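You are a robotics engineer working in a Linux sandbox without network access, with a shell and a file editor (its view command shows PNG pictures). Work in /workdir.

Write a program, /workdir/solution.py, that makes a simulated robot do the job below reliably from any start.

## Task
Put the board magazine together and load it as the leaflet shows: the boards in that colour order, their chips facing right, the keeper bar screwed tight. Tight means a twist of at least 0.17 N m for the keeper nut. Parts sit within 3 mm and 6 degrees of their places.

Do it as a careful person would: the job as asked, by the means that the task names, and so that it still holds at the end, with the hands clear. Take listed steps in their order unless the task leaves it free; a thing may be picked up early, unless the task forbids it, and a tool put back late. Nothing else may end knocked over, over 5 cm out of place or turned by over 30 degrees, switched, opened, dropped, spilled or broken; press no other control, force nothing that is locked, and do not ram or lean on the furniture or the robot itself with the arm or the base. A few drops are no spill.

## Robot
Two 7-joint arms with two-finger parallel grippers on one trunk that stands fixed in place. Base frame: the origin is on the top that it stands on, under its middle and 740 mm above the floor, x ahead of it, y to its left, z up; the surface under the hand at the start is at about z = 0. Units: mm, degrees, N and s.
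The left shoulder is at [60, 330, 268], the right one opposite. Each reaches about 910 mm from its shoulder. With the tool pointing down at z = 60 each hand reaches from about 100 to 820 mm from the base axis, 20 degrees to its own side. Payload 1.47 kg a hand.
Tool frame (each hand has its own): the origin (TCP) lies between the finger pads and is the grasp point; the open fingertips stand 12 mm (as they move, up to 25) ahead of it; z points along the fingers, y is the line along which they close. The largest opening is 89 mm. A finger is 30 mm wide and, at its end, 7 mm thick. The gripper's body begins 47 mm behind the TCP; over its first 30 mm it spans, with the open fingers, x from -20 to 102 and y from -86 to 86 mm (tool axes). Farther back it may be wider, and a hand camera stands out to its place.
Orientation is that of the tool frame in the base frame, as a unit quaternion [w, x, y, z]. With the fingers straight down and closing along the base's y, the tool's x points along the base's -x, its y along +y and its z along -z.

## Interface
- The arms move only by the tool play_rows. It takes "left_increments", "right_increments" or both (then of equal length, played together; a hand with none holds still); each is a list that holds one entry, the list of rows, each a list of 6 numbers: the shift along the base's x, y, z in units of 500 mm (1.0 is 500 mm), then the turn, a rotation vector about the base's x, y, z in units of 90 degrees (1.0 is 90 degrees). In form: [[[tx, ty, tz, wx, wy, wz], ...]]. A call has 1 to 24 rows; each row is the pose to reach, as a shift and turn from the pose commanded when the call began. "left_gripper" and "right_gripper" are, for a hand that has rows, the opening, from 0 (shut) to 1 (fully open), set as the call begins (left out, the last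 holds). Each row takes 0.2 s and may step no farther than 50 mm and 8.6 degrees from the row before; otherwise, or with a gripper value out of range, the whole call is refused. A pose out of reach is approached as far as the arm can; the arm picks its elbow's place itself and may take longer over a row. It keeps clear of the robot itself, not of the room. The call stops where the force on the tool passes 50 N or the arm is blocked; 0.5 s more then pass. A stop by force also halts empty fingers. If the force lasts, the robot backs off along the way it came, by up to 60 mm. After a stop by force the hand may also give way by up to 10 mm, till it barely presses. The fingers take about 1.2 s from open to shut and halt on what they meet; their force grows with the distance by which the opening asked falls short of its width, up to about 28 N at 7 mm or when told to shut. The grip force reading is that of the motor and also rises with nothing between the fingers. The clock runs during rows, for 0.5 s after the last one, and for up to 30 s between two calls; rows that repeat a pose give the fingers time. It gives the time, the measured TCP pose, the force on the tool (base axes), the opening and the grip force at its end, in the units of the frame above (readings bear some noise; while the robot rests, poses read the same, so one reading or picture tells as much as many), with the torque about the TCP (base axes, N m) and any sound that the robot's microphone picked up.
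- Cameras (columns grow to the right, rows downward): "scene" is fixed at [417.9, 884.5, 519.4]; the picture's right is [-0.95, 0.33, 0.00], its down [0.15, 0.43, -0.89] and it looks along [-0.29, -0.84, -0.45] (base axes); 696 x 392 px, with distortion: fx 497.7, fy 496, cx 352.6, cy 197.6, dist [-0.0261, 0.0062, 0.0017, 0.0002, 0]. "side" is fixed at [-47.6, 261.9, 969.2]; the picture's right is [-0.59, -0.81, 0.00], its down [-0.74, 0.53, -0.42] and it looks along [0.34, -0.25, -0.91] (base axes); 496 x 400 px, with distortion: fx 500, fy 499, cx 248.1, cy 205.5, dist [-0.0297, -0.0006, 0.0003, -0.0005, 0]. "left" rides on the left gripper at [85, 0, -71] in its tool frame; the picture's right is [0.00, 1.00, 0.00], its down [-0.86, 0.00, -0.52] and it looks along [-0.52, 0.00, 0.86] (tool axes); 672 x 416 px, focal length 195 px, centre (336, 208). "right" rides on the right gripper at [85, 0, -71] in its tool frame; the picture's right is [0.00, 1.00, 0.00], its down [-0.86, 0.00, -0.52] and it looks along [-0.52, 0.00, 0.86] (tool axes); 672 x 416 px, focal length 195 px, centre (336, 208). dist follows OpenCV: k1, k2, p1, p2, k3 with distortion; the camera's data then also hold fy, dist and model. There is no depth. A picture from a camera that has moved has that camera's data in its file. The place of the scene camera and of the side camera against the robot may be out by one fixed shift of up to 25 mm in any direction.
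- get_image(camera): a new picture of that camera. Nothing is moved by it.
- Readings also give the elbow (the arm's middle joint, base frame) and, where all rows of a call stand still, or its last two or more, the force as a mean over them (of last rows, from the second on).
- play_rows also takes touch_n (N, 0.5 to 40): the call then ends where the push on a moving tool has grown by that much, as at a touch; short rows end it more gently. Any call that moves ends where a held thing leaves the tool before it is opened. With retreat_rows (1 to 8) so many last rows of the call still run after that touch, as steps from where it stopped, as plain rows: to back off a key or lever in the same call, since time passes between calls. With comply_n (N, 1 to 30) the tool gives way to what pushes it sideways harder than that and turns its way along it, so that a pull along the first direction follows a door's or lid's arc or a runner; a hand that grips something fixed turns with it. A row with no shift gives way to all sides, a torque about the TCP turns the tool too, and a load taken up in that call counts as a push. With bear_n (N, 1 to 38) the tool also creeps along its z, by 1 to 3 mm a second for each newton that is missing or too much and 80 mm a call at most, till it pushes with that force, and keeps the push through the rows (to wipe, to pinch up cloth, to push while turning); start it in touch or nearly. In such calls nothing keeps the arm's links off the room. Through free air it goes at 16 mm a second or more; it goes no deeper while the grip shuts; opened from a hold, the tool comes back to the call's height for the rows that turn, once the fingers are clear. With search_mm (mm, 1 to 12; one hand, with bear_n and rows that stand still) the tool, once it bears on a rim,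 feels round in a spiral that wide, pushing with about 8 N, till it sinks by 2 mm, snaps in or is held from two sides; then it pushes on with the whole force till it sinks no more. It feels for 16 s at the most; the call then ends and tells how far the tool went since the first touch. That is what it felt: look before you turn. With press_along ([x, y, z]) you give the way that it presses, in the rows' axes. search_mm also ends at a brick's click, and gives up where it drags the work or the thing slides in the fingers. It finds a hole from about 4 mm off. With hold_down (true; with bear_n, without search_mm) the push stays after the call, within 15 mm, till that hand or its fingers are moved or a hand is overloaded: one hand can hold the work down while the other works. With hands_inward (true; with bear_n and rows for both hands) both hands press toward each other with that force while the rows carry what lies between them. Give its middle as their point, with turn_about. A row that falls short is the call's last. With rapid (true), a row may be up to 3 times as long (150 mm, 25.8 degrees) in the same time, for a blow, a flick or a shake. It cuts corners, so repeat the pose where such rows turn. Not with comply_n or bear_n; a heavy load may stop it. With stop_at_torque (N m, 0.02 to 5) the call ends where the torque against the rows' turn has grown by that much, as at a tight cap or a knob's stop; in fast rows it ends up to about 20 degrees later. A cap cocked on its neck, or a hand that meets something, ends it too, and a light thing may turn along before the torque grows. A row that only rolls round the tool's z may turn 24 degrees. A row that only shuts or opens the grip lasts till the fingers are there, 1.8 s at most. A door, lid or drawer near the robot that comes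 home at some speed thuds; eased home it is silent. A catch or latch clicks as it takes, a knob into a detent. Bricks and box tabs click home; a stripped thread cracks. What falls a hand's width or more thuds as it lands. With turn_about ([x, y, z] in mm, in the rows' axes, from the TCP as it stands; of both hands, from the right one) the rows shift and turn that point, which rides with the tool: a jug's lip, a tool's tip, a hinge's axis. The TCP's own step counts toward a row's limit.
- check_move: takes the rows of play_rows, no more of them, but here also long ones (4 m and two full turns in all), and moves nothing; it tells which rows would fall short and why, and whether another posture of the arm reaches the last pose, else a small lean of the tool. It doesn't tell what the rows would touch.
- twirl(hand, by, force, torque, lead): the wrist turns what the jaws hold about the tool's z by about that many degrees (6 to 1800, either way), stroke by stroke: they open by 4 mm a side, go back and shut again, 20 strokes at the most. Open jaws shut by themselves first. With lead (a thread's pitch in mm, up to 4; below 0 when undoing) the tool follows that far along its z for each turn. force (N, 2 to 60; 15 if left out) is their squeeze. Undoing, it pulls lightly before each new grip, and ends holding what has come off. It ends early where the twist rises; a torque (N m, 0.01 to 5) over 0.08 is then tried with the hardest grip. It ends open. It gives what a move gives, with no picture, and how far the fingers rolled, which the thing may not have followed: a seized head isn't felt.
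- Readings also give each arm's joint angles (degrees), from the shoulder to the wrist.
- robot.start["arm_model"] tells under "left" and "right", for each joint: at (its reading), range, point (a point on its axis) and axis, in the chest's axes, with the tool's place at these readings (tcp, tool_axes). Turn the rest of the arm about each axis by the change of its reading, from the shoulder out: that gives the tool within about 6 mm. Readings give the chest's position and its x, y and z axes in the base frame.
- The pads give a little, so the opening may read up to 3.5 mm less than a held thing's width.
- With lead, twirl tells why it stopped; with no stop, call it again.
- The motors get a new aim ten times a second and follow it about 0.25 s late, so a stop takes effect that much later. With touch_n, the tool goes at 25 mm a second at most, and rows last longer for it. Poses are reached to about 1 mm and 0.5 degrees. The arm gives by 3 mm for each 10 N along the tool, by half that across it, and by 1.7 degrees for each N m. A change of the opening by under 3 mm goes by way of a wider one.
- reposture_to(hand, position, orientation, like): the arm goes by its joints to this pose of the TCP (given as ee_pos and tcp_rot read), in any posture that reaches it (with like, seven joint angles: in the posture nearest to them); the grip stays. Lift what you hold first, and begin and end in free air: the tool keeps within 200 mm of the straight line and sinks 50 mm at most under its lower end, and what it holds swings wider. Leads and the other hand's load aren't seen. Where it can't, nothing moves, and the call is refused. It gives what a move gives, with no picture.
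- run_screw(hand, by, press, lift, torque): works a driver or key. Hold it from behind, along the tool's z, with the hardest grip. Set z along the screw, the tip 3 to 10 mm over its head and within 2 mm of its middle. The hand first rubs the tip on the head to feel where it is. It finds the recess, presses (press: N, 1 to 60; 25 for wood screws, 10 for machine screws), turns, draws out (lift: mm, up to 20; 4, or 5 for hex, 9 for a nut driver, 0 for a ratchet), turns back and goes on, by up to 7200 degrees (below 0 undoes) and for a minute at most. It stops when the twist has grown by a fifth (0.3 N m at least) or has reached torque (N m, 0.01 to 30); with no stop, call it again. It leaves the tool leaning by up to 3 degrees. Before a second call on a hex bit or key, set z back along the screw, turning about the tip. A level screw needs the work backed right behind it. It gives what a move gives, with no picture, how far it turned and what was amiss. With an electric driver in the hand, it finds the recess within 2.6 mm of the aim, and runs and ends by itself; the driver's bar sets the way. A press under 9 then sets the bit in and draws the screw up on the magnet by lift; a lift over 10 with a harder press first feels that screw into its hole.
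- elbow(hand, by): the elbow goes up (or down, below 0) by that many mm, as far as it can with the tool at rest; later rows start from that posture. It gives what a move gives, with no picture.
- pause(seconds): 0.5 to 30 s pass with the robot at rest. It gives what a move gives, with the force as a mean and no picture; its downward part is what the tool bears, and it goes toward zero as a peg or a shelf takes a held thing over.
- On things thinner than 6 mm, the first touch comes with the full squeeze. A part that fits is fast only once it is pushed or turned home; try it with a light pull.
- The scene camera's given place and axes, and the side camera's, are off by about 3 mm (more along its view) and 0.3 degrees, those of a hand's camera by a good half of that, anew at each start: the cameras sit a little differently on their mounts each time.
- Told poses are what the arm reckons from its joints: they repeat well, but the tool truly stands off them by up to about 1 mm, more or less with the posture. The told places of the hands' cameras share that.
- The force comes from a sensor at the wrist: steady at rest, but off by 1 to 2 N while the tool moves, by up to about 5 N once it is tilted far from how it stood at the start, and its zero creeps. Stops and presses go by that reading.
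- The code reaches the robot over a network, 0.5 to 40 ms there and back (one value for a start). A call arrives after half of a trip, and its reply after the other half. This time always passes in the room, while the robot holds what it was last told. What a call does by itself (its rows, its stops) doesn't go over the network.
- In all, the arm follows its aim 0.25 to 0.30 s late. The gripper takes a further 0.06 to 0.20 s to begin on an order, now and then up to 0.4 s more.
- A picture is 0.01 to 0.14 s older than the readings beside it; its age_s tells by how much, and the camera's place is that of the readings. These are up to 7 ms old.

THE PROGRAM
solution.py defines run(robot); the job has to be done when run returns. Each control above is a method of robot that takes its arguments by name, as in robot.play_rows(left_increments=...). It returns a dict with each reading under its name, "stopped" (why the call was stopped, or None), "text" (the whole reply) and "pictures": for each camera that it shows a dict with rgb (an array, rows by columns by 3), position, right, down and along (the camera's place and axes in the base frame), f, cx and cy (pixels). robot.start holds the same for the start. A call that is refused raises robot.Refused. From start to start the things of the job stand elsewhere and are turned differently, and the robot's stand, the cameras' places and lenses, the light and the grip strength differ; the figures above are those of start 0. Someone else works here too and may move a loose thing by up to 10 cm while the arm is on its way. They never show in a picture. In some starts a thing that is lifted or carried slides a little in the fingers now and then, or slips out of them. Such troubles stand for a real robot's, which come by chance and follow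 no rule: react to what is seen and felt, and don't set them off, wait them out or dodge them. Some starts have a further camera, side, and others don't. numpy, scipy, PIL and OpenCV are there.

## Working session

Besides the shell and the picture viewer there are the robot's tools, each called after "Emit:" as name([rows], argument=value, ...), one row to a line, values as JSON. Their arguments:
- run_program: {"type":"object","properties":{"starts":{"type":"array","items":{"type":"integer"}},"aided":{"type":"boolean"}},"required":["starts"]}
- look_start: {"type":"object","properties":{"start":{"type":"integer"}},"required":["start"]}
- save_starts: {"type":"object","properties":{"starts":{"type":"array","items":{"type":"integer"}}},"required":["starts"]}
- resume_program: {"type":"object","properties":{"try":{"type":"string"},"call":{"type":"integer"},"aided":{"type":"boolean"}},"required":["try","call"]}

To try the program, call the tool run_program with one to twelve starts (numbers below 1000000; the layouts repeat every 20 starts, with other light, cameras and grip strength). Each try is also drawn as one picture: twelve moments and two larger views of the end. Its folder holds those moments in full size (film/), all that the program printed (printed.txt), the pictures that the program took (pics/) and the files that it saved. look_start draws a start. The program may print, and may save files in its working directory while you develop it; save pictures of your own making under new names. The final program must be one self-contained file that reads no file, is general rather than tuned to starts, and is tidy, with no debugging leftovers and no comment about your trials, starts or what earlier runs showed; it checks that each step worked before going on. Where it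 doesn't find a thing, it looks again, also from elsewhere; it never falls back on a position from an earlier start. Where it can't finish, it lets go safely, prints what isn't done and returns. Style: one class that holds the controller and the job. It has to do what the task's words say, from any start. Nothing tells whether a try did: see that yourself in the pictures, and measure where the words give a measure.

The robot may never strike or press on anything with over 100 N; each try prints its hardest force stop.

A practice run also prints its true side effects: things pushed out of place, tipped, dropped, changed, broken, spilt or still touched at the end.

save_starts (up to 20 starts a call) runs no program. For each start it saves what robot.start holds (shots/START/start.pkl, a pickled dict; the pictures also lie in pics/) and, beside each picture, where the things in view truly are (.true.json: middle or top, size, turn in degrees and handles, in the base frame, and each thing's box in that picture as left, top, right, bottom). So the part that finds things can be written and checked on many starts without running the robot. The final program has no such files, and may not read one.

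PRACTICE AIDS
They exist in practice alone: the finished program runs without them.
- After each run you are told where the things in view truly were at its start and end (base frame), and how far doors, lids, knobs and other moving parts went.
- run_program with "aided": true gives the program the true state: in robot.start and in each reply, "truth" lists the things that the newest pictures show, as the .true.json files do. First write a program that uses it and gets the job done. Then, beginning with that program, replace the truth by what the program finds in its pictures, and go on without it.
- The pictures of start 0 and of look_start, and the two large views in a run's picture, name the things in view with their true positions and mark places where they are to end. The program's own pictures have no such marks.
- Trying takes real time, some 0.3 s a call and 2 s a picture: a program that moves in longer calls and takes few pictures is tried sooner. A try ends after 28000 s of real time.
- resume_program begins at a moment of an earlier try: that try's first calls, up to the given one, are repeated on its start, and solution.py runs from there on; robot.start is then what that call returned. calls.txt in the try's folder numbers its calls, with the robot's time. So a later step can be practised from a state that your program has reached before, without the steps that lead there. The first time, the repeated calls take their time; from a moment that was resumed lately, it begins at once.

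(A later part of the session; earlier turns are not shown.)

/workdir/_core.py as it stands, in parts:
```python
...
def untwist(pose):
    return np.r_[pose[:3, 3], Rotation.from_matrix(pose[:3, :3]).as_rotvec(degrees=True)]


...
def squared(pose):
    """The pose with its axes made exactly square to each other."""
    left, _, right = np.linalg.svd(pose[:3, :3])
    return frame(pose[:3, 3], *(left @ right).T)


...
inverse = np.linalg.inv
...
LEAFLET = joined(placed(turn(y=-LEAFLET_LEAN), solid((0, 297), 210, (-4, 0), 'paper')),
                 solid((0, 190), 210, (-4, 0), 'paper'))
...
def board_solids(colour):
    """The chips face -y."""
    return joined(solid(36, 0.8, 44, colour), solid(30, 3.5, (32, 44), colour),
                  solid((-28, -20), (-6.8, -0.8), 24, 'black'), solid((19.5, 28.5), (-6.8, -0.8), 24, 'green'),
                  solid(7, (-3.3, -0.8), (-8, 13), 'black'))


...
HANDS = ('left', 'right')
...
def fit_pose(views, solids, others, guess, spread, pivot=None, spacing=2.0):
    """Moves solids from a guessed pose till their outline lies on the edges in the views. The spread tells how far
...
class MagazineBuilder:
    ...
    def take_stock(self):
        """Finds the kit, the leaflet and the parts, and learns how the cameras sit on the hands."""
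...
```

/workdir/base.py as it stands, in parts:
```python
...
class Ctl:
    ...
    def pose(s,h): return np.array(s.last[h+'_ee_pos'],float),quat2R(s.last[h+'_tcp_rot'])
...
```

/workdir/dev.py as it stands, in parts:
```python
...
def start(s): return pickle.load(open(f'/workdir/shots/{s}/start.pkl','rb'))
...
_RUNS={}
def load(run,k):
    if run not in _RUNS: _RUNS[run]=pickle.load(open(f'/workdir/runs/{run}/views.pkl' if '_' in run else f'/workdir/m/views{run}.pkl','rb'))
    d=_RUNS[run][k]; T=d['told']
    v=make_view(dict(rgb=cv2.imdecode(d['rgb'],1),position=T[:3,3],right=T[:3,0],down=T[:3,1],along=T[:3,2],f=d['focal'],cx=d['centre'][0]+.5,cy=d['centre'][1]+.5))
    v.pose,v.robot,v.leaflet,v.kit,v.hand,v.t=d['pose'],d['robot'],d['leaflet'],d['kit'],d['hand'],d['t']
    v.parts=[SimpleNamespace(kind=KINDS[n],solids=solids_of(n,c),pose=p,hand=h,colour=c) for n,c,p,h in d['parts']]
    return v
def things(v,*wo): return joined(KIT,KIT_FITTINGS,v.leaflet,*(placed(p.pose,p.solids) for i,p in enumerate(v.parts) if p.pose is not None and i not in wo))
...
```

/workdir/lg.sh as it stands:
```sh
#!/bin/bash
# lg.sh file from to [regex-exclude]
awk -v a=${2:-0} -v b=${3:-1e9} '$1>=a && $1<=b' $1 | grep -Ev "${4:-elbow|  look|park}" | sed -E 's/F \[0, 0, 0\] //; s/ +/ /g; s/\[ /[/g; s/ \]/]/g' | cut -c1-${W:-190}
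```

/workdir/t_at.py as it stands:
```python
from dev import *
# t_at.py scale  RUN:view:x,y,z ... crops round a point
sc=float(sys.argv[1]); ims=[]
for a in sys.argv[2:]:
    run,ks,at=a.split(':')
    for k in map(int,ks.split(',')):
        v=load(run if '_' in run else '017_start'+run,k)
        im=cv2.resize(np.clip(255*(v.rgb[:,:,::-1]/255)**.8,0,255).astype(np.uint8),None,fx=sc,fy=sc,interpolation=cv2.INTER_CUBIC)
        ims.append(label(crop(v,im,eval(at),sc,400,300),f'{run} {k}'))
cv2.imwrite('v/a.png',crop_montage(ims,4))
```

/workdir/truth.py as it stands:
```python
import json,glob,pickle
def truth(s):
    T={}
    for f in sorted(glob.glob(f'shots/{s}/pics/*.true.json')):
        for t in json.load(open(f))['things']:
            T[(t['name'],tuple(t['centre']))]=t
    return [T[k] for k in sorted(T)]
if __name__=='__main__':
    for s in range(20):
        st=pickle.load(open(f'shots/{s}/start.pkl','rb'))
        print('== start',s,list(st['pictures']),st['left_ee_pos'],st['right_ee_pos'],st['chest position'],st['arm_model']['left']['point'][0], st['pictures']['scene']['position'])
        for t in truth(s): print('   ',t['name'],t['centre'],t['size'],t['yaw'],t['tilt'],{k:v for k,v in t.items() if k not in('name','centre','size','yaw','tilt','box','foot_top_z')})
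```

View /workdir/v/a.png

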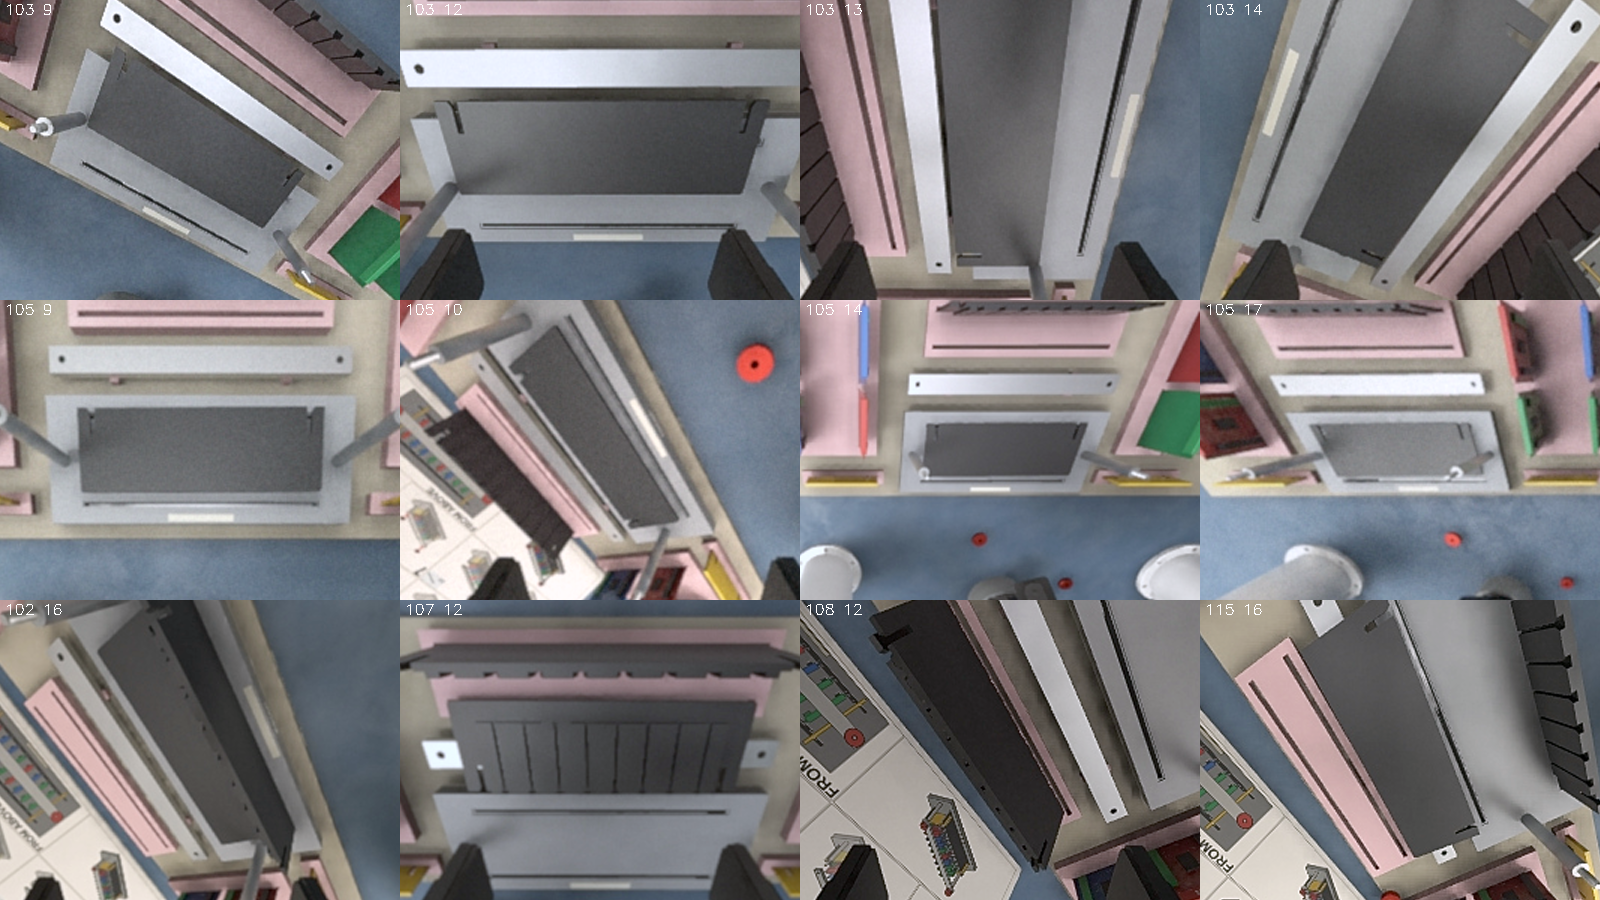

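```bash
cd /workdir && grep -A400 "INSTALL bar" runs/017_start101/log.txt | grep -E "touch_n|take|locate g|!!|op 2[0-9]|DROP|HOME" | sed -E 's/ +/ /g; s/\[[-0-9, ]{15,}\]//; s/stopped in row/row/' | cut -c1-170 | head -42
```

```text
 986.7 134 take bar12 right cost 6.6 op 27.416666666666668 w 22.916666666666668 tip [ 0. 0.9 -4.4] z [-1.9 0. -9.8] x [ -0. -10. 0.]
 1003.1 135 r play_ [95.2 -2. 57.6] F [0.3, 0.1, 0.3] op 27.1  
 1005.1 135 r play_ {'touch_n': 6} [92.2 -2.1 40.9] F [0.2, 0.2, 0.3] op 27.1  
 1006.2 135 r play_ [92.5 -2.1 39.9] F [0.4, 0.6, 0.4] op 22.8  
 1010.5 135 DROP bar12 [ 17. 1.5 169.6 -0.4 0.3 90.3]
 1012.1 135 !! travel dropped on purpose
 1070.5 143 locate gave None [ 97.1 -18.9 20. -1.5 1.4 -86.3]
 1070.5 143 take bar12 right cost 16.1 op 27.416666666666668 w 22.916666666666668 tip [ 0. -0.9 -4.4] z [-2.2 -0.1 -9.7] x [-0.6 10. 0. ]
 1092.2 144 r play_ [104.9 -17.4 57.5] F [0.1, 0.1, 0.5] op 27.1  
 1094.2 144 r play_ {'touch_n': 6} [102.8 -17. 46.1] F [-0.6, -0.4, 1.6] op 26.9  row 7 (right hand): the force on the tool changed by as much as was asked; the commanded
 1094.9 144 r play_ [102.7 -17.1 46.2] F [-0.9, -0.1, 1.7] op 26.9  
 1096.7 144 !! take the fingers did not get hold of the keeper bar
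 1119.3 148 locate gave None [ 97.1 -18.7 19.8 0.2 -0.3 -86.3]
 1119.3 148 take bar12 left cost 17.5 op 27.416666666666668 w 22.916666666666668 tip [-10. -0.9 -4.4] z [-1.8 -0.1 -9.8] x [ 0.6 -10. 0. ]
 1138.5 149 l play_ [104.6 -8.4 57.8] F [0.9, 0.4, -0.4] op 26.9  
 1140.3 149 l play_ {'touch_n': 6} [102.2 -8.5 47.9] F [0.0, 0.5, 1.4] op 26.9  row 7 (left hand): the force on the tool changed by as much as was asked; the commanded po
 1141.1 149 l play_ [102.3 -8.5 48. ] F [0.0, 0.8, 0.9] op 26.9  
 1142.9 149 !! take the fingers did not get hold of the keeper bar
 1167.0 153 locate gave None [ 97.2 -19.2 20. 1.3 -1. -86.3]
 1167.0 153 take bar12 right cost 18.5 op 27.416666666666668 w 22.916666666666668 tip [-10. -0.9 -4.4] z [-1.7 -0.1 -9.9] x [ 0.6 -10. -0. ]
 1182.9 154 r play_ [103.9 -9.5 57.8] F [0.2, 0.1, 0.4] op 27.1  
 1184.9 154 r play_ {'touch_n': 6} [102.9 -9.1 45.1] F [-0.8, -0.2, 2.0] op 26.9  row 7 (right hand): the force on the tool changed by as much as was asked; the commanded
 1185.7 154 r play_ [103. -9.1 45.1] F [-0.9, 0.1, 2.0] op 26.9  
 1187.5 154 !! take the fingers did not get hold of the keeper bar
 1195.3 154 r repos [ 90.8 -298.7 803.4] F [-0.3, 0.4, -0.1] op 27.1  
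 1215.3 157 locate gave None [ 97.1 -18.5 20. -3.3 3. -86.3]
 1215.3 158 take bar12 right cost 17.6 op 27.416666666666668 w 22.916666666666668 tip [ 0. -0.9 -4.4] z [-2.6 -0.2 -9.7] x [ 0.6 -10. 0. ]
 1240.6 158 r play_ [104.8 -20.4 57.4] F [0.0, 0.2, 0.2] op 27.1  
 1242.5 158 r play_ {'touch_n': 6} [103.5 -21. 45.9] F [-0.9, 0.0, 1.3] op 26.9  row 7 (right hand): the force on the tool changed by as much as was asked; the commanded 
 1243.2 158 r play_ [103.5 -21. 45.9] F [-1.2, -0.2, 1.2] op 26.9  
 1245.0 158 !! take the fingers did not get hold of the keeper bar
 1272.2 162 locate gave None [ 97.2 -19.2 20.1 1.7 -1.4 -86.3]
 1272.2 162 take bar12 left cost 18.0 op 27.416666666666668 w 22.916666666666668 tip [-10. -0.9 -4.4] z [-1.6 -0.1 -9.9] x [ 0.6 -10. -0. ]
 1285.5 163 l play_ [104.6 -8.8 58.4] F [0.9, 0.9, -0.6] op 27.6  
 1287.4 163 l play_ {'touch_n': 6} [101.6 -8.8 47.9] F [-0.2, 1.3, 1.3] op 27.6  row 7 (left hand): the force on the tool changed by as much as was asked; the commanded p
 1288.2 163 l play_ [101.9 -8.8 47.8] F [-0.3, 1.3, 0.9] op 27.6  
 1289.8 163 !! take the fingers did not get hold of the keeper bar
 1322.8 167 locate gave None [ 97.2 -19.4 19.8 -0.6 0.7 -86.2]
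 1322.8 167 take bar12 right cost 19.4 op 27.416666666666668 w 22.916666666666668 tip [ 0. -0.7 -3.4] z [-2. -0.1 -9.8] x [ 0.7 -10. -0. ]
 1336.6 168 r play_ [105.5 -20.9 58.4] F [-0.1, 0.3, 0.0] op 27.6  
 1338.6 168 r play_ {'touch_n': 6} [103. -20.8 45.1] F [-1.1, -0.1, 1.5] op 27.6  row 7 (right hand): the force on the tool changed by as much as was asked; the commanded
 1341.4 168 r play_ [102.6 -21. 45.3] F [-1.4, 0.0, 0.8] op 27.6  
```

```bash
cd /workdir && grep -A400 "INSTALL plate3" runs/017_start111/log.txt | grep -E "touch_n|bear|take|locate g|!!|DROP|HOME|fit [<i]|lower|PRESS" | sed -E 's/ +/ /g; s/\[[-0-9, ]{15,}\]//; s/stopped in row/row/' | cut -c1-150 | head -48; grep HOME runs/017_start111/log.txt | head -3
```

```text
 391.2 78 take plate3 right cost 7.9 op 22 w 4 tip [-15. 0. 6.] z [ 0. 0. -10.] x [ 0. 10. 0.]
 402.8 79 r play_ {'touch_n': 6} [ -35.7 -239.6 70.2] F [-0.4, -0.2, 0.2] op 22.0  
 405.7 79 r play_ {'touch_n': 6} [ -36.7 -239.1 60.3] F [-0.5, -0.1, 0.7] op 22.0  
 421.8 80 fit <genexpr> 2 0.93 moved [0.7 0.2 0.3 0. 0.1 0.1] at [ -1.2 -96.4 133.6 0.4 0.2 -179.8]
 421.8 80 fit <genexpr> 2 0.92 moved [0.7 0.2 0.3 0. 0.1 0. ] at [ -1.2 -96.4 133.6 0.4 0.2 -179.8]
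 423.8 81 fit <genexpr> 2 0.92 moved [ 0.7 0.2 0.2 -0. -0.3 -0.1] at [ -0.1 -96.2 117.8 -0.6 0.2 -179.8]
 423.8 81 fit <genexpr> 2 0.92 moved [ 0.7 0.2 0.2 -0. -0.3 -0.1] at [ -0.1 -96.2 117.9 -0.6 0.2 -179.8]
 425.5 81 lower drop 0 hold change [ 1.1 0.4 0.8 -0. -0. -0. ]
 427.2 81 r play_ {'touch_n': 5} [ 16.1 -94.1 138. ] F [-0.4, -0.4, 1.0] op 4.0  row 6 (right hand): the force on the tool changed by as much as was a
 428.6 81 r play_ {'bear_n': 8} [ 16.8 -93.2 138.1] F [-0.7, -0.8, 7.4] op 4.0  
 445.4 81 r play_ {'bear_n': 10, 'search_mm': 3} [ 16.9 -97. 137.6] F [-0.1, -1.2, 9.1] op 4.0  
 446.7 81 r play_ {'touch_n': 5} [ 16.8 -97.2 136.1] F [-0.5, 0.0, 0.2] op 4.0  row 4 (right hand): the force on the tool changed by as much as was as
 448.1 81 r play_ {'bear_n': 8} [ 16.2 -97.6 135.4] F [-0.2, -1.2, 7.6] op 4.0  
 450.2 81 r play_ {'touch_n': 5} [ 17.3 -98.1 135.3] F [-0.4, 0.2, 1.4] op 4.0  row 3 (right hand): the force on the tool changed by as much as was as
 451.5 81 r play_ {'bear_n': 8} [ 17.1 -97.8 135.1] F [-0.4, -1.4, 7.9] op 4.0  
 461.5 81 r play_ {'bear_n': 10, 'search_mm': 3} [ 17.2 -100.9 113.6] F [-0.5, -0.2, 1.7] op 4.0  row 2 (right hand): it sank and bears again, or is h
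 462.7 81 r play_ {'touch_n': 5} [ 17.7 -100.9 113.6] F [-0.6, -0.2, 1.5] op 4.0  row 3 (right hand): the force on the tool changed by as much as was 
 464.0 81 r play_ {'bear_n': 8} [ 18. -100.5 113.6] F [-0.8, -2.0, 7.1] op 4.0  
 476.4 81 r play_ {'bear_n': 10, 'search_mm': 3} [ 11.6 -100.6 92.3] F [-0.2, 0.7, 1.4] op 4.0  row 2 (right hand): it sank and bears again, or is hel
 476.4 81 lowered False [-5.9 -3.3 -0.7 3.2 2.8 -2.1]
 478.4 81 !! put_in the end plate did not go in
 480.6 84 fit <genexpr> 2 0.69 moved [-0.4 0. 2.3 0.1 2.5 0.1] at [ 0.4 -95.5 135.5 4. 0.3 -179.9]
 480.6 84 fit <genexpr> 2 0.69 moved [-0.4 0. 2.3 0.1 2.6 0.1] at [ 0.4 -95.5 135.6 4.2 0.3 -179.9]
 484.6 84 fit <genexpr> 2 0.72 moved [-0.7 0.1 -0. 0.1 0.5 0. ] at [ 0.4 -94.8 117.6 0.7 -0. -179.9]
 484.6 84 fit <genexpr> 2 0.72 moved [-0.7 0. -0. 0.1 0.5 0. ] at [ 0.4 -94.8 117.6 0.7 -0. -179.9]
 486.4 84 lower drop 0 hold change [0. 0.5 3. 0.2 2.9 0. ]
 491.1 84 r play_ {'touch_n': 5} [ 17. -94.6 105.1] F [-0.5, -0.3, 1.6] op 4.0  row 21 (right hand): the force on the tool changed by as much as was a
 492.5 84 r play_ {'bear_n': 8} [ 17.4 -94.5 104.9] F [-1.4, -2.3, 8.7] op 4.0  
 492.5 84 lowered True [ 1.1 0.8 14.1 0.5 -0.2 -0. ]
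 495.8 85 fit inspect 2 0.95 moved [-0.2 -0.6 13.7 1.5 0.6 -0.3] at [ 0.2 -94.9 77.7 -0.9 2.4 179.8]
 495.8 85 PRESS_HOME plate3
 515.2 85 r play_ {'bear_n': 10} [ 1.4 -94.9 125.1] F [-1.2, -3.4, 10.5] op 0.0  
 548.8 90 locate gave None [ -0.4 -93.8 79.1 0.4 -0.3 179.9]
 548.8 92 take plate3 right cost 7.3 op 8.5 w 4 tip [-7. 0. 6.] z [-2.6 0. -9.6] x [-9.6 0. 2.6]
 561.6 93 r play_ {'touch_n': 6} [ 14.7 -93.7 115.3] F [-0.8, 0.0, 0.3] op 17.6  
 564.3 93 r play_ {'touch_n': 6} [ 12.8 -94. 108.7] F [-0.4, 0.2, 0.8] op 7.5  
 577.5 93 fit <genexpr> 2 0.88 moved [-0.5 0.5 -0.7 -0. -0.1 -0. ] at [ 0.5 -95.3 132.2 -0.1 0.1 -180. ]
 577.5 94 fit <genexpr> 2 0.87 moved [-0.5 0.5 -0.7 -0. -0.1 -0. ] at [ 0.5 -95.3 132.2 -0.2 0.1 -179.9]
 579.7 94 fit <genexpr> 2 0.9 moved [-0.2 -0.3 -0.1 0. 0. 0. ] at [ 0.3 -95.3 117.7 0.1 -0.1 180. ]
 579.7 95 fit <genexpr> 2 0.9 moved [-0.2 -0.3 -0.1 0. 0. 0. ] at [ 0.3 -95.3 117.7 0.1 -0.1 180. ]
 581.7 95 lower drop 0 hold change [-0.6 0.2 -0.8 -0. -0.4 -0.1]
 586.4 95 r play_ {'touch_n': 5} [ 12.7 -94.9 108.8] F [-0.6, -0.2, 1.2] op 4.0  row 20 (right hand): the force on the tool changed by as much as was 
 587.7 95 r play_ {'bear_n': 8} [ 13.6 -94.3 108.5] F [-1.2, -1.8, 6.8] op 4.0  
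 587.7 95 lowered True [ 0.9 1. 13.9 0.2 0.2 -0.1]
 590.7 95 fit inspect 2 0.93 moved [-0.9 -0.1 13.7 1.6 0.8 0.1] at [ 0.9 -95.3 77.7 1.2 -2.6 -179.8]
 590.7 95 PRESS_HOME plate3
 608.7 96 r play_ {'bear_n': 10} [ 0.8 -94.8 124.9] F [-1.1, -2.6, 9.1] op 0.0  
 642.9 100 locate gave None [ 0.8 -94.5 78.5 -0.2 -2.4 -179.6]
  147.9    26 HOME wall0 [ 0. -0.  0.] 0.0
  281.3    64 HOME wall1 [0.  0.1 0. ] 0.0
  391.2    77 HOME plate2 [0. 0. 0.] 0.0
```

```bash
cd /workdir && W=150 ./lg.sh runs/017_start111/log.txt 130 392 | grep -E "touch_n.: 5|bear|take|locate g|!!|DROP|HOME|fit i|lower|PRESS|INST" | sed -E 's/\[[-0-9, ]{15,}\]//; s/stopped in row/row/' | head -40; grep -E "^ *4(2[0-9]|80|84)\..* look" runs/017_start111/log.txt | cut -c1-120
```

```text
 138.3 25 lower drop 0 hold change [-1.4 0.6 -0.2 0.1 0.1 0.1]
 140.3 25 r play_ {'touch_n': 5} [-36.1 2.2 99.] F [-0.3, 0.2, 0.9] op 7.2  row 7 (right hand): the force on t
 141.7 25 r play_ {'bear_n': 8} [-36. 2.2 99.] F [-1.3, -2.0, 7.4] op 7.2  
 145.2 25 r play_ {'touch_n': 5} [-36.5 1.4 86.9] F [0.2, 0.5, 0.2] op 7.2  row 10 (right hand): the force on 
 145.2 25 lowered True [-0.3 0.1 -0.2 -0. 0.1 -0.1]
 147.9 26 fit inspect 2 0.83 moved [-0. 0.3 -0.1 0. 0. -0.] at [-38.6 -0. 49.9 0. 0.1 90.]
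 147.9 26 HOME wall0 [0. -0. 0.] 0.0
 147.9 26 INSTALL wall1 goal [38.3 0. 50. 0. 0. -90.]
 147.9 27 take wall1 left cost 1.9 op 25 w 7 tip [0. -1.5 12.] z [0.5 0. -10.] x [-0. 10. 0.]
 173.0 28 DROP wall1 [164.1 0.2 86.5 -0. 0. -89.9]
 174.4 28 !! travel dropped on purpose
 235.1 59 locate gave None [161.5 -0. 44. 2.4 -2.4 -90.]
 235.1 60 take wall1 left cost 1.8 op 25 w 7 tip [0. -1.5 12.] z [0.5 0. -10.] x [-0. 10. 0.]
 274.9 63 lower drop 0 hold change [-0.2 0.8 -1.5 -0.2 -0.7 -0.]
 278.2 63 l play_ {'touch_n': 5} [36.3 -0.2 87.3] F [-0.2, 0.3, 0.5] op 7.2  row 13 (left hand): the force on
 278.2 63 lowered True [0.1 0.2 -1. -0.4 0.5 -0.2]
 281.3 64 fit inspect 2 0.81 moved [-0.1 0.3 -2. 0.4 -1.1 -0.] at [38.6 0.1 48. -0.5 -1.1 -90.]
 281.3 64 HOME wall1 [0. 0.1 0.] 0.0
 281.3 64 INSTALL plate2 goal [0. 95.6 64. 0. 0. 0.1]
 281.3 66 take plate2 right cost 11.0 op 22 w 4 tip [-15. 0. 6.] z [0. 0. -10.] x [0. 10. 0.]
 314.4 67 DROP plate2 [0.6 96.2 229. 0. -0.2 0.4]
 315.3 67 !! travel dropped on purpose
 391.2 77 locate gave None [0.2 94.9 64.9 1.2 -0.4 -0.]
 391.2 77 HOME plate2 [0. 0. 0.] 0.0
 391.2 77 INSTALL plate3 goal [0. -95.4 64. 0. 0. 0.1]
 391.2 78 take plate3 right cost 7.9 op 22 w 4 tip [-15. 0. 6.] z [0. 0. -10.] x [0. 10. 0.]
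  421.8    79   look 38 l True [ 42.8 141.1 175.5] kit [284.53 120.57   0.28   0.13  -0.01  -0.02]
  421.8    80   look 39 r True [-74.1 -96.6 235.7] kit [283.95 119.94  -0.46   0.21  -0.14   0.08]
  423.8    80   look 40 l True [ 42.7 141.2 175.6] kit [284.55 120.5    0.21   0.14  -0.02  -0.05]
  423.8    80   look 41 r True [-72.4 -96.2 220.5] kit [283.63 120.49  -0.54   0.14  -0.04   0.03]
  480.6    81   look 42 l True [ 42.3 141.4 175.9] kit [284.78 120.26  -0.01   0.1    0.03  -0.06]
  480.6    83   look 43 r False [-72.6 -95.7 235.7] kit [283.63 120.49  -0.54   0.14  -0.04   0.03]
  484.6    84   look 44 l True [ 43.  141.1 175.4] kit [284.44 120.71   0.34   0.16  -0.04  -0.  ]
  484.6    84   look 45 r True [-68.5 -94.8 221. ] kit [283.61 120.39   0.1    0.24  -0.09   0.06]
```

```bash
cd /workdir && cat > t_walls.py <<'E'
from dev import *
from dev import _RUNS
for run in sys.argv[1:]:
    load(run,0); D=_RUNS[run]; out=[]
    for k in range(len(D)-1):
        a,b=D[k],D[k+1]
        if abs(a['t']-b['t'])>0.3 or a['hand']==b['hand']: continue
        held=[i for i,p in enumerate(a['parts']) if p[3] and 1<i<12 and p[2][2,3]<200]
        if not held: continue
        V=[load(run,k),load(run,k+1)]; r=[]
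        for w in (0,1):
            it=V[0].parts[w]; pose,seen=fit_pose(V,it.solids,things(V[0],w),it.pose,(1.5,.3,.3,.3,.1,.1)); r.append(f'{pose[1,3]:+.1f}({seen:.1f})')
        out.append(f'{k}:{held[0]} '+' '.join(r))
    print(run,[round(p[2][1,3],1) for p in a['parts'][:2]],' | '.join(out[:22])); del _RUNS[run]
E
python3 t_walls.py 017_start111 016_start62 016_start75 017_start106
```

```text
017_start111 [np.float64(-0.0), np.float64(0.1)] 38:3 -3.0(0.5) -4.3(0.8) | 40:3 -3.5(0.6) -4.9(0.8) | 42:3 -2.3(0.0) +0.1(0.1) | 44:3 -2.2(0.1) -2.0(0.3) | 52:3 +0.9(0.4) +0.5(0.7) | 54:3 +0.8(0.4) +0.3(0.6) | 62:3 -1.1(0.4) -0.9(0.6) | 64:3 -1.2(0.4) -1.1(0.6) | 72:3 +2.7(0.6) +2.3(0.5) | 74:3 +3.2(0.6) +2.7(0.5) | 76:3 +3.4(0.5) +2.8(0.5) | 89:9 +1.7(0.6) -0.2(0.6) | 91:9 +1.4(0.5) +0.0(0.6) | 96:11 +0.1(0.5) -1.8(0.5) | 98:11 +0.2(0.5) -1.8(0.5) | 103:10 -2.0(0.5) -1.7(0.3) | 105:10 -0.9(0.5) -1.7(0.4) | 120:8 -1.5(0.5) -2.0(0.4) | 122:8 -0.8(0.5) -1.9(0.4) | 127:7 -0.8(0.5) -0.8(0.3) | 129:7 -0.9(0.5) -1.4(0.3) | 134:6 +1.4(0.5) +1.6(0.3)
016_start62 [np.float64(-0.1), np.float64(0.1)] 22:2 +0.1(0.9) +0.3(0.8) | 24:2 +0.1(0.9) +0.3(0.8) | 26:2 +0.1(0.9) +0.3(0.8) | 31:3 +0.1(0.8) +0.3(0.9) | 33:3 +0.3(0.8) +0.4(0.8) | 38:9 -0.3(0.8) -0.0(0.8) | 40:9 -0.3(0.9) -0.0(0.8) | 45:11 +0.2(0.9) +0.1(0.8) | 47:11 +0.2(0.9) +0.2(0.7) | 52:10 -0.3(0.8) -0.3(0.7) | 54:10 -0.4(0.9) -0.4(0.7) | 59:8 -0.7(0.8) -0.5(0.7) | 61:8 -0.7(0.8) -0.6(0.7) | 66:7 -0.6(0.9) -0.1(0.7) | 68:7 -0.5(0.9) -0.3(0.7) | 73:6 +0.2(0.9) +0.7(0.6) | 75:6 +0.1(0.9) +0.6(0.7) | 80:5 +0.4(0.8) +0.3(0.7) | 82:5 +0.4(0.8) +0.3(0.7) | 87:4 +0.2(0.8) +0.0(0.6) | 89:4 +0.1(0.8) -0.1(0.7)
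016_start75 [np.float64(-0.3), np.float64(-0.3)] 22:2 +0.2(0.9) -0.2(0.8) | 24:2 +0.2(0.9) -0.2(0.9) | 29:3 +0.2(0.9) +0.4(0.9) | 31:3 +0.3(0.9) +0.3(0.9) | 36:9 -0.2(0.9) -0.2(0.9) | 38:9 -0.3(0.9) -0.3(0.9) | 43:11 -0.3(0.9) -0.5(0.8) | 45:11 -0.1(0.9) -0.2(0.8) | 50:10 -0.4(0.9) -0.3(0.8) | 52:10 -0.3(0.9) -0.3(0.7) | 57:8 -0.5(0.9) -0.3(0.7) | 59:8 -0.4(0.9) -0.3(0.7) | 61:8 -0.5(0.9) -0.3(0.7) | 66:7 -0.6(0.9) -0.3(0.7) | 68:7 -0.6(0.9) -0.3(0.7) | 73:6 -0.2(0.9) +0.6(0.7) | 75:6 +0.1(0.8) +0.4(0.7) | 80:5 +0.4(0.8) +0.4(0.7) | 82:5 +0.2(0.9) +0.5(0.7) | 87:4 +0.6(0.8) +0.4(0.6) | 89:4 +0.4(0.8) +0.3(0.7)
017_start106 [np.float64(0.2), np.float64(-0.2)] 23:2 -0.3(0.9) -0.1(0.6) | 25:2 -0.2(0.9) +0.1(0.8) | 40:3 +0.2(0.9) +0.4(0.8) | 42:3 +0.2(0.9) +0.3(0.8) | 47:9 +0.1(0.9) -0.3(0.9) | 49:9 +0.1(0.9) -0.2(0.9) | 64:11 +0.4(0.9) -0.7(0.8) | 66:11 +0.3(0.9) -0.5(0.8) | 71:10 -0.6(0.9) -0.2(0.8) | 73:10 -0.5(0.9) -0.1(0.7) | 78:8 -0.5(0.9) -0.3(0.7) | 80:8 -0.6(0.9) -0.3(0.6) | 85:7 -0.6(0.8) -0.5(0.7) | 87:7 -0.7(0.9) -0.6(0.7) | 109:6 -0.0(0.9) +0.3(0.7) | 111:6 +0.0(0.9) +0.0(0.7) | 116:5 +0.3(0.8) +0.2(0.7) | 118:5 +0.5(0.9) +0.3(0.7) | 123:4 +0.6(0.9) +0.5(0.6) | 125:4 +0.7(0.9) +0.4(0.6)
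```

```bash
cd /workdir && for x in "109 board5" "111 board5" "101 nut13" "100 plate2" ; do set -- $x; echo == $x; grep -A300 "DROP $2" runs/017_start$1/log.txt | sed '/FAILED/q' | grep -E "DROP|look|likel|edges|take|locate g|!!" | sed -E 's/ +/ /g; s/kit \[.*//; s/ [lr] True.*//' | cut -c1-110 | tr '\n' ';' | sed -E 's/; [0-9.]+ [0-9]+ look/,/g' | tr ';' '\n' | head -14; done;  grep -A300 "bar slipped" runs/017_start104/log.txt | sed '/FAILED/q' | grep -E "look|locate g" | cut -c1-100 | tail -3
```

```text
== 109 board5
 671.2 96 DROP board5 [ 72.7 20.7 201.9 0.1 0. 0.1]
 672.4 96 !! travel dropped on purpose, 88, 89, 90
 695.5 101 likeliest 3 14 [269.4 -13.1 16.4 55. 54.7 62.7] lean 73 0.0 -10
 695.5 101 likeliest 3 14 [269.4 -13.1 16.4 -58.5 59. -90. ] lean 73 0.0 -10, 91, 92, 93, 94, 95, 96
 753.0 114 likeliest 6 14 [191.7 19.6 41.9 153.6 78.6 11.8] lean 169 0.21 -284
 753.0 114 likeliest 6 14 [ 191.4 13.4 44.2 8.8 -10.1 -124.9] lean 11 0.2 -349, 97, 98, 99, 100, 101, 102
 820.6 126 likeliest 6 14 [ 192.2 19.9 40.2 9.2 -10.4 -123.6] lean 11 0.21 -154
 820.6 126 likeliest 6 14 [191.8 19.9 42. 152.9 79.6 12. ] lean 169 0.21 -190
 820.6 126 !! locate the board is nowhere to be seen
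== 111 board5
 1345.6 174 DROP board5 [ 0.3 -55.4 197.1 -0.1 0. 0. ]
 1346.8 174 !! travel dropped on purpose, 141, 142, 143
 1376.8 180 likeliest 3 14 [-124.9 -22. 43.1 50.2 170.5 -11.9] lean 172 0.12 -169
 1376.8 180 likeliest 3 14 [-119.5 -24.3 40.2 -7.9 -5. -27.8] lean 9 0.13 -219, 144, 145, 146, 147, 148, 149
 1436.0 193 likeliest 6 14 [-107.1 12.5 40.8 112.4 140.5 -2.5] lean 178 0.21 -301
 1436.0 193 likeliest 6 14 [-112.7 10. 31.2 69.4 76.6 -58.7] lean 97 0.17 -355, 150, 151, 152, 153, 154, 155
 1504.9 206 likeliest 6 14 [-109.9 20.6 36.5 -81.2 -107.9 -36.8] lean 130 0.16 -323
 1504.9 206 likeliest 6 14 [-108.8 12.5 38.9 -107.8 -143.2 2. ] lean 178 0.21 -357
 1504.9 206 !! locate the board is nowhere to be seen
== 101 nut13
 1789.8 222 DROP nut13 [ -4.5 -195.7 160.3 0.3 -0.6 -0.5]
 1790.9 222 !! travel dropped on purpose, 170, 171, 172
 1821.1 225 likeliest 3 7 [ -9.7 -262.7 15.8 -73. 16.1 -150.1] lean 53 0.48 273
 1821.1 225 likeliest 3 7 [ -9.8 -261.9 19.3 16. 14.5 142.9] lean 16 0.61 233
 1821.1 227 likeliest 3 18 [ -11.1 -261.1 26.2 40.6 -24.1 -58. ] lean 45 0.6 325
 1821.1 227 likeliest 3 18 [ -10.5 -261.9 25.8 72.1 -64.4 -64.6] lean 90 0.63 300, 173, 174, 175
 1859.3 230 likeliest 3 7 [ -10.4 -262.7 20.7 147.3 60.6 77.4] lean 128 0.89 1297
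 1859.3 230 likeliest 3 7 [ -10.3 -262.7 20.8 -3.8 -52.3 41.9] lean 51 0.79 1138
 1859.3 232 likeliest 3 18 [ -10.8 -262.7 20.1 67.6 71.8 71.9] lean 90 0.48 1089
 1859.3 232 likeliest 3 18 [ -10.6 -262.9 22.9 179.9 4. 0.1] lean 180 0.47 1037
 1859.3 232 locate gave None [ -10.4 -262.7 20.7 147.3 60.6 77.4]
 1859.3 232 FAILED nut13 the keeper nut lies where no hand can take it
== 100 plate2
 403.0 99 DROP plate2 [-21. 198.6 184.7 0. 0.1 64.2]
 404.1 99 !! travel dropped on purpose, 34, 35, 36
 444.0 105 likeliest 3 8 [-70. 209.3 9. 80.2 -80.2 -61.5] lean 105 0.9 3735
 444.0 105 likeliest 3 8 [-70. 209.5 9.3 -80.6 -80.5 61.8] lean 105 0.89 3738
 444.0 106 edges 3 0 [490 352] [-70.1 209.5 9. 80.2 -80.2 -61. ] lean 105 0.9, 37, 38, 39
 499.5 111 likeliest 3 8 [-69.4 209.3 10.6 78.5 -78.8 -62.4] lean 103 0.83 5083
 499.5 111 likeliest 3 8 [-69.4 209.5 10.9 78.7 -79.1 -61.7] lean 103 0.81 5086
 499.5 111 edges 3 0 [592 422] [-69.4 209.4 10.5 78.3 -78.7 -62.5] lean 103 0.81
 499.5 111 locate gave None [-69.4 209.4 10.5 78.3 -78.7 -62.5]
 499.5 111 FAILED plate2 the end plate lies where no hand can take it
 1190.3   317   look 132 r True [ 66.  -84.6 247.2] kit [234.17 120.14   0.51   0.07   0.01  -0.21]
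 1199.4   318   look 133 r True [ 22.6  72.2 246.6] kit [234.73 121.6    0.39   0.09  -0.08  -0.23]
 1199.4   320 locate gave None [ 66.5   3.7   9.4  -0.1   0.8 -90.2]
```

```bash
cd /workdir && python3 t_at.py 2 109:88,89,93,96:202,12,55 111:141,142,143,146:-126,4,4 101:173,175:-10,-262,20 100:38:-70,209,9 104:132:67,0,17
```

```text
(no output)
```

View /workdir/v/a.png

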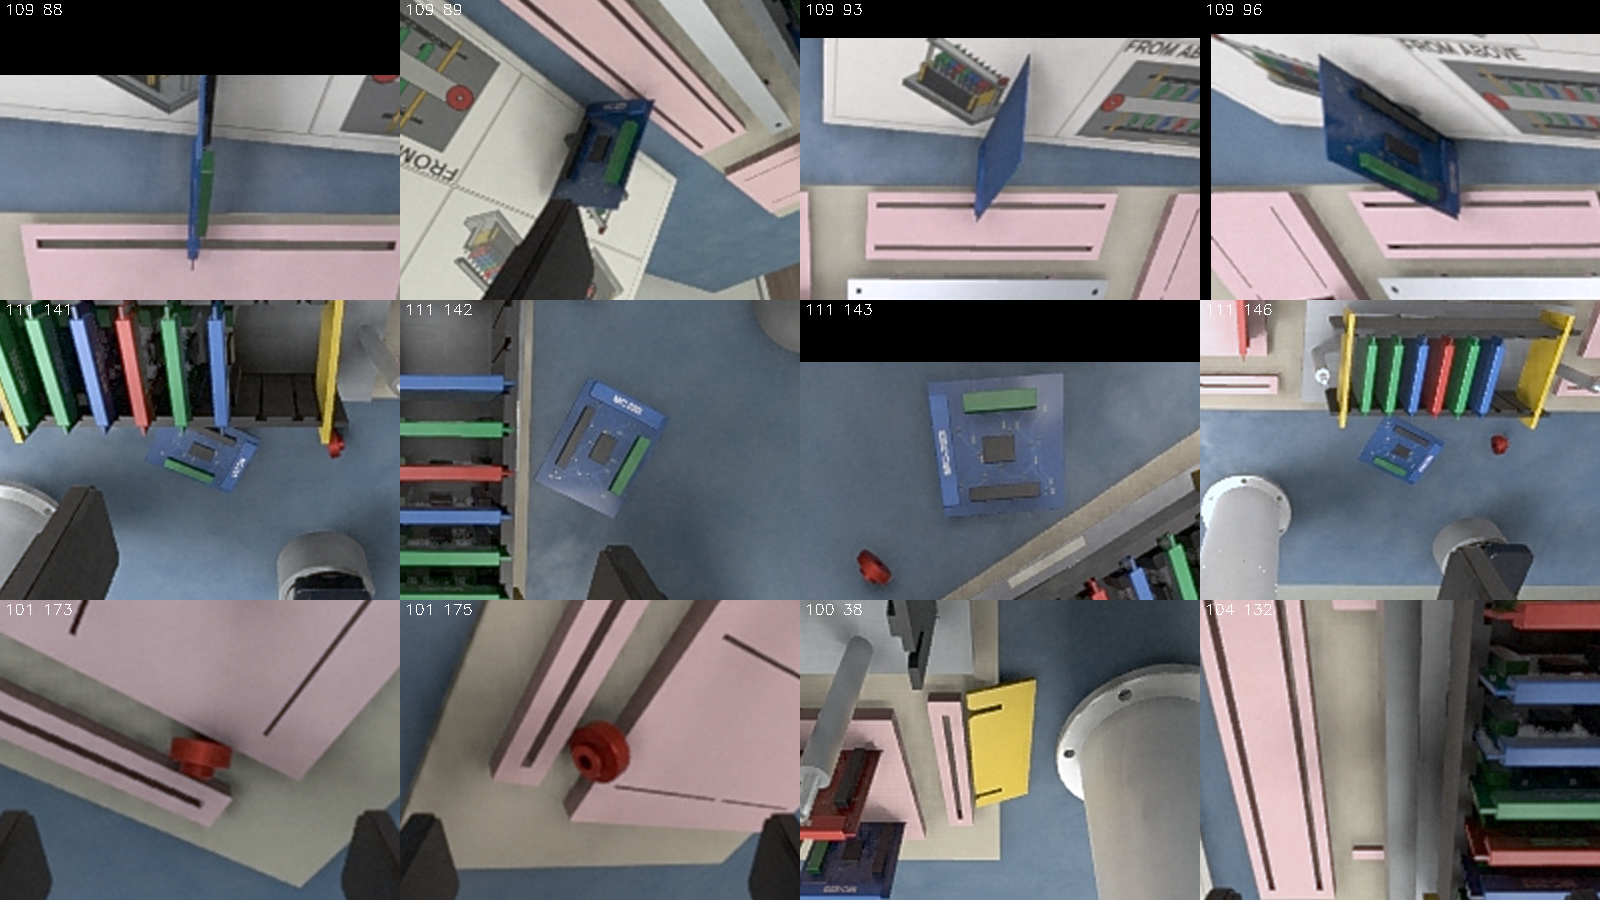

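```bash
cd /workdir
cat > mkres.py <<'E'
# mkres.py RUN time : writes x_state.py, which restores the builder as it was at the last view before that time
from dev import *
from dev import _RUNS
run=sys.argv[1]; t=float(sys.argv[2]); load(run,0); D=[d for d in _RUNS[run] if d['t']<=t+.05]; last=D[-1]
L=lambda a: None if a is None else np.round(a,5).tolist()
kit={h:[d for d in D if d['hand']==h][-1] for h in HANDS}
S=start(int(run.split('start')[1])%20)
calls=[l.split() for l in open(f'runs/{run}/calls.txt')]
open('x_state.py','w').write(f'''

def restore(self):
    self.parts=[]
    try: self.overview=None; self.take_stock()
    except TypeError: del self.overview
    self.kit={{h:squared(np.array(k)) for h,k in { {h:L(d['kit']) for h,d in kit.items()} }.items()}}
    self.mount={{h:squared(np.array(k)) for h,k in { {h:L(inverse(d['told'])@d['kit']@d['pose']) for h,d in kit.items()} }.items()}}
    self.leaflet=LEAFLET.copy(); self.leaflet['box']={L(last['leaflet']['box'])}; self.order='green green blue red green blue blue red'.split()
    for it,(c,p) in zip(self.parts,{[(p[1],L(p[2])) for p in last['parts']]}):
        it.pose=None if p is None else squared(np.array(p)); it.sure=p is not None
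        if c: it.colour,it.solids=c,board_solids(c)
''')
print(last['t'],[ (i,untwist(p[2]).round().tolist()) for i,p in enumerate(last['parts']) if p[2] is not None and i in map(int,sys.argv[3:])])
E
grep -E "locate gave|FAILED" runs/017_start102/log.txt; sed -n '66,78p' runs/017_start102/calls.txt | cut -c1-100; python3 mkres.py 017_start102 300 1
```

```text
  201.4    63 locate gave None [ -5.4  -1.1  28.   67.1 -69.2 -67.4]
  201.4    63 FAILED wall1 the wall lies where no hand can take it
66 145.1 s play_rows
67 145.1 s get_image
68 150.5 s play_rows
69 155.4 s play_rows
70 156.4 s play_rows
71 156.4 s get_image
72 161.5 s play_rows
73 161.5 s get_image
74 184.1 s play_rows
75 185.2 s play_rows
76 185.3 s get_image
77 190.6 s play_rows
78 191.5 s play_rows
201.4 [(1, [5.0, -1.0, 32.0, 68.0, -67.0, -69.0])]
```

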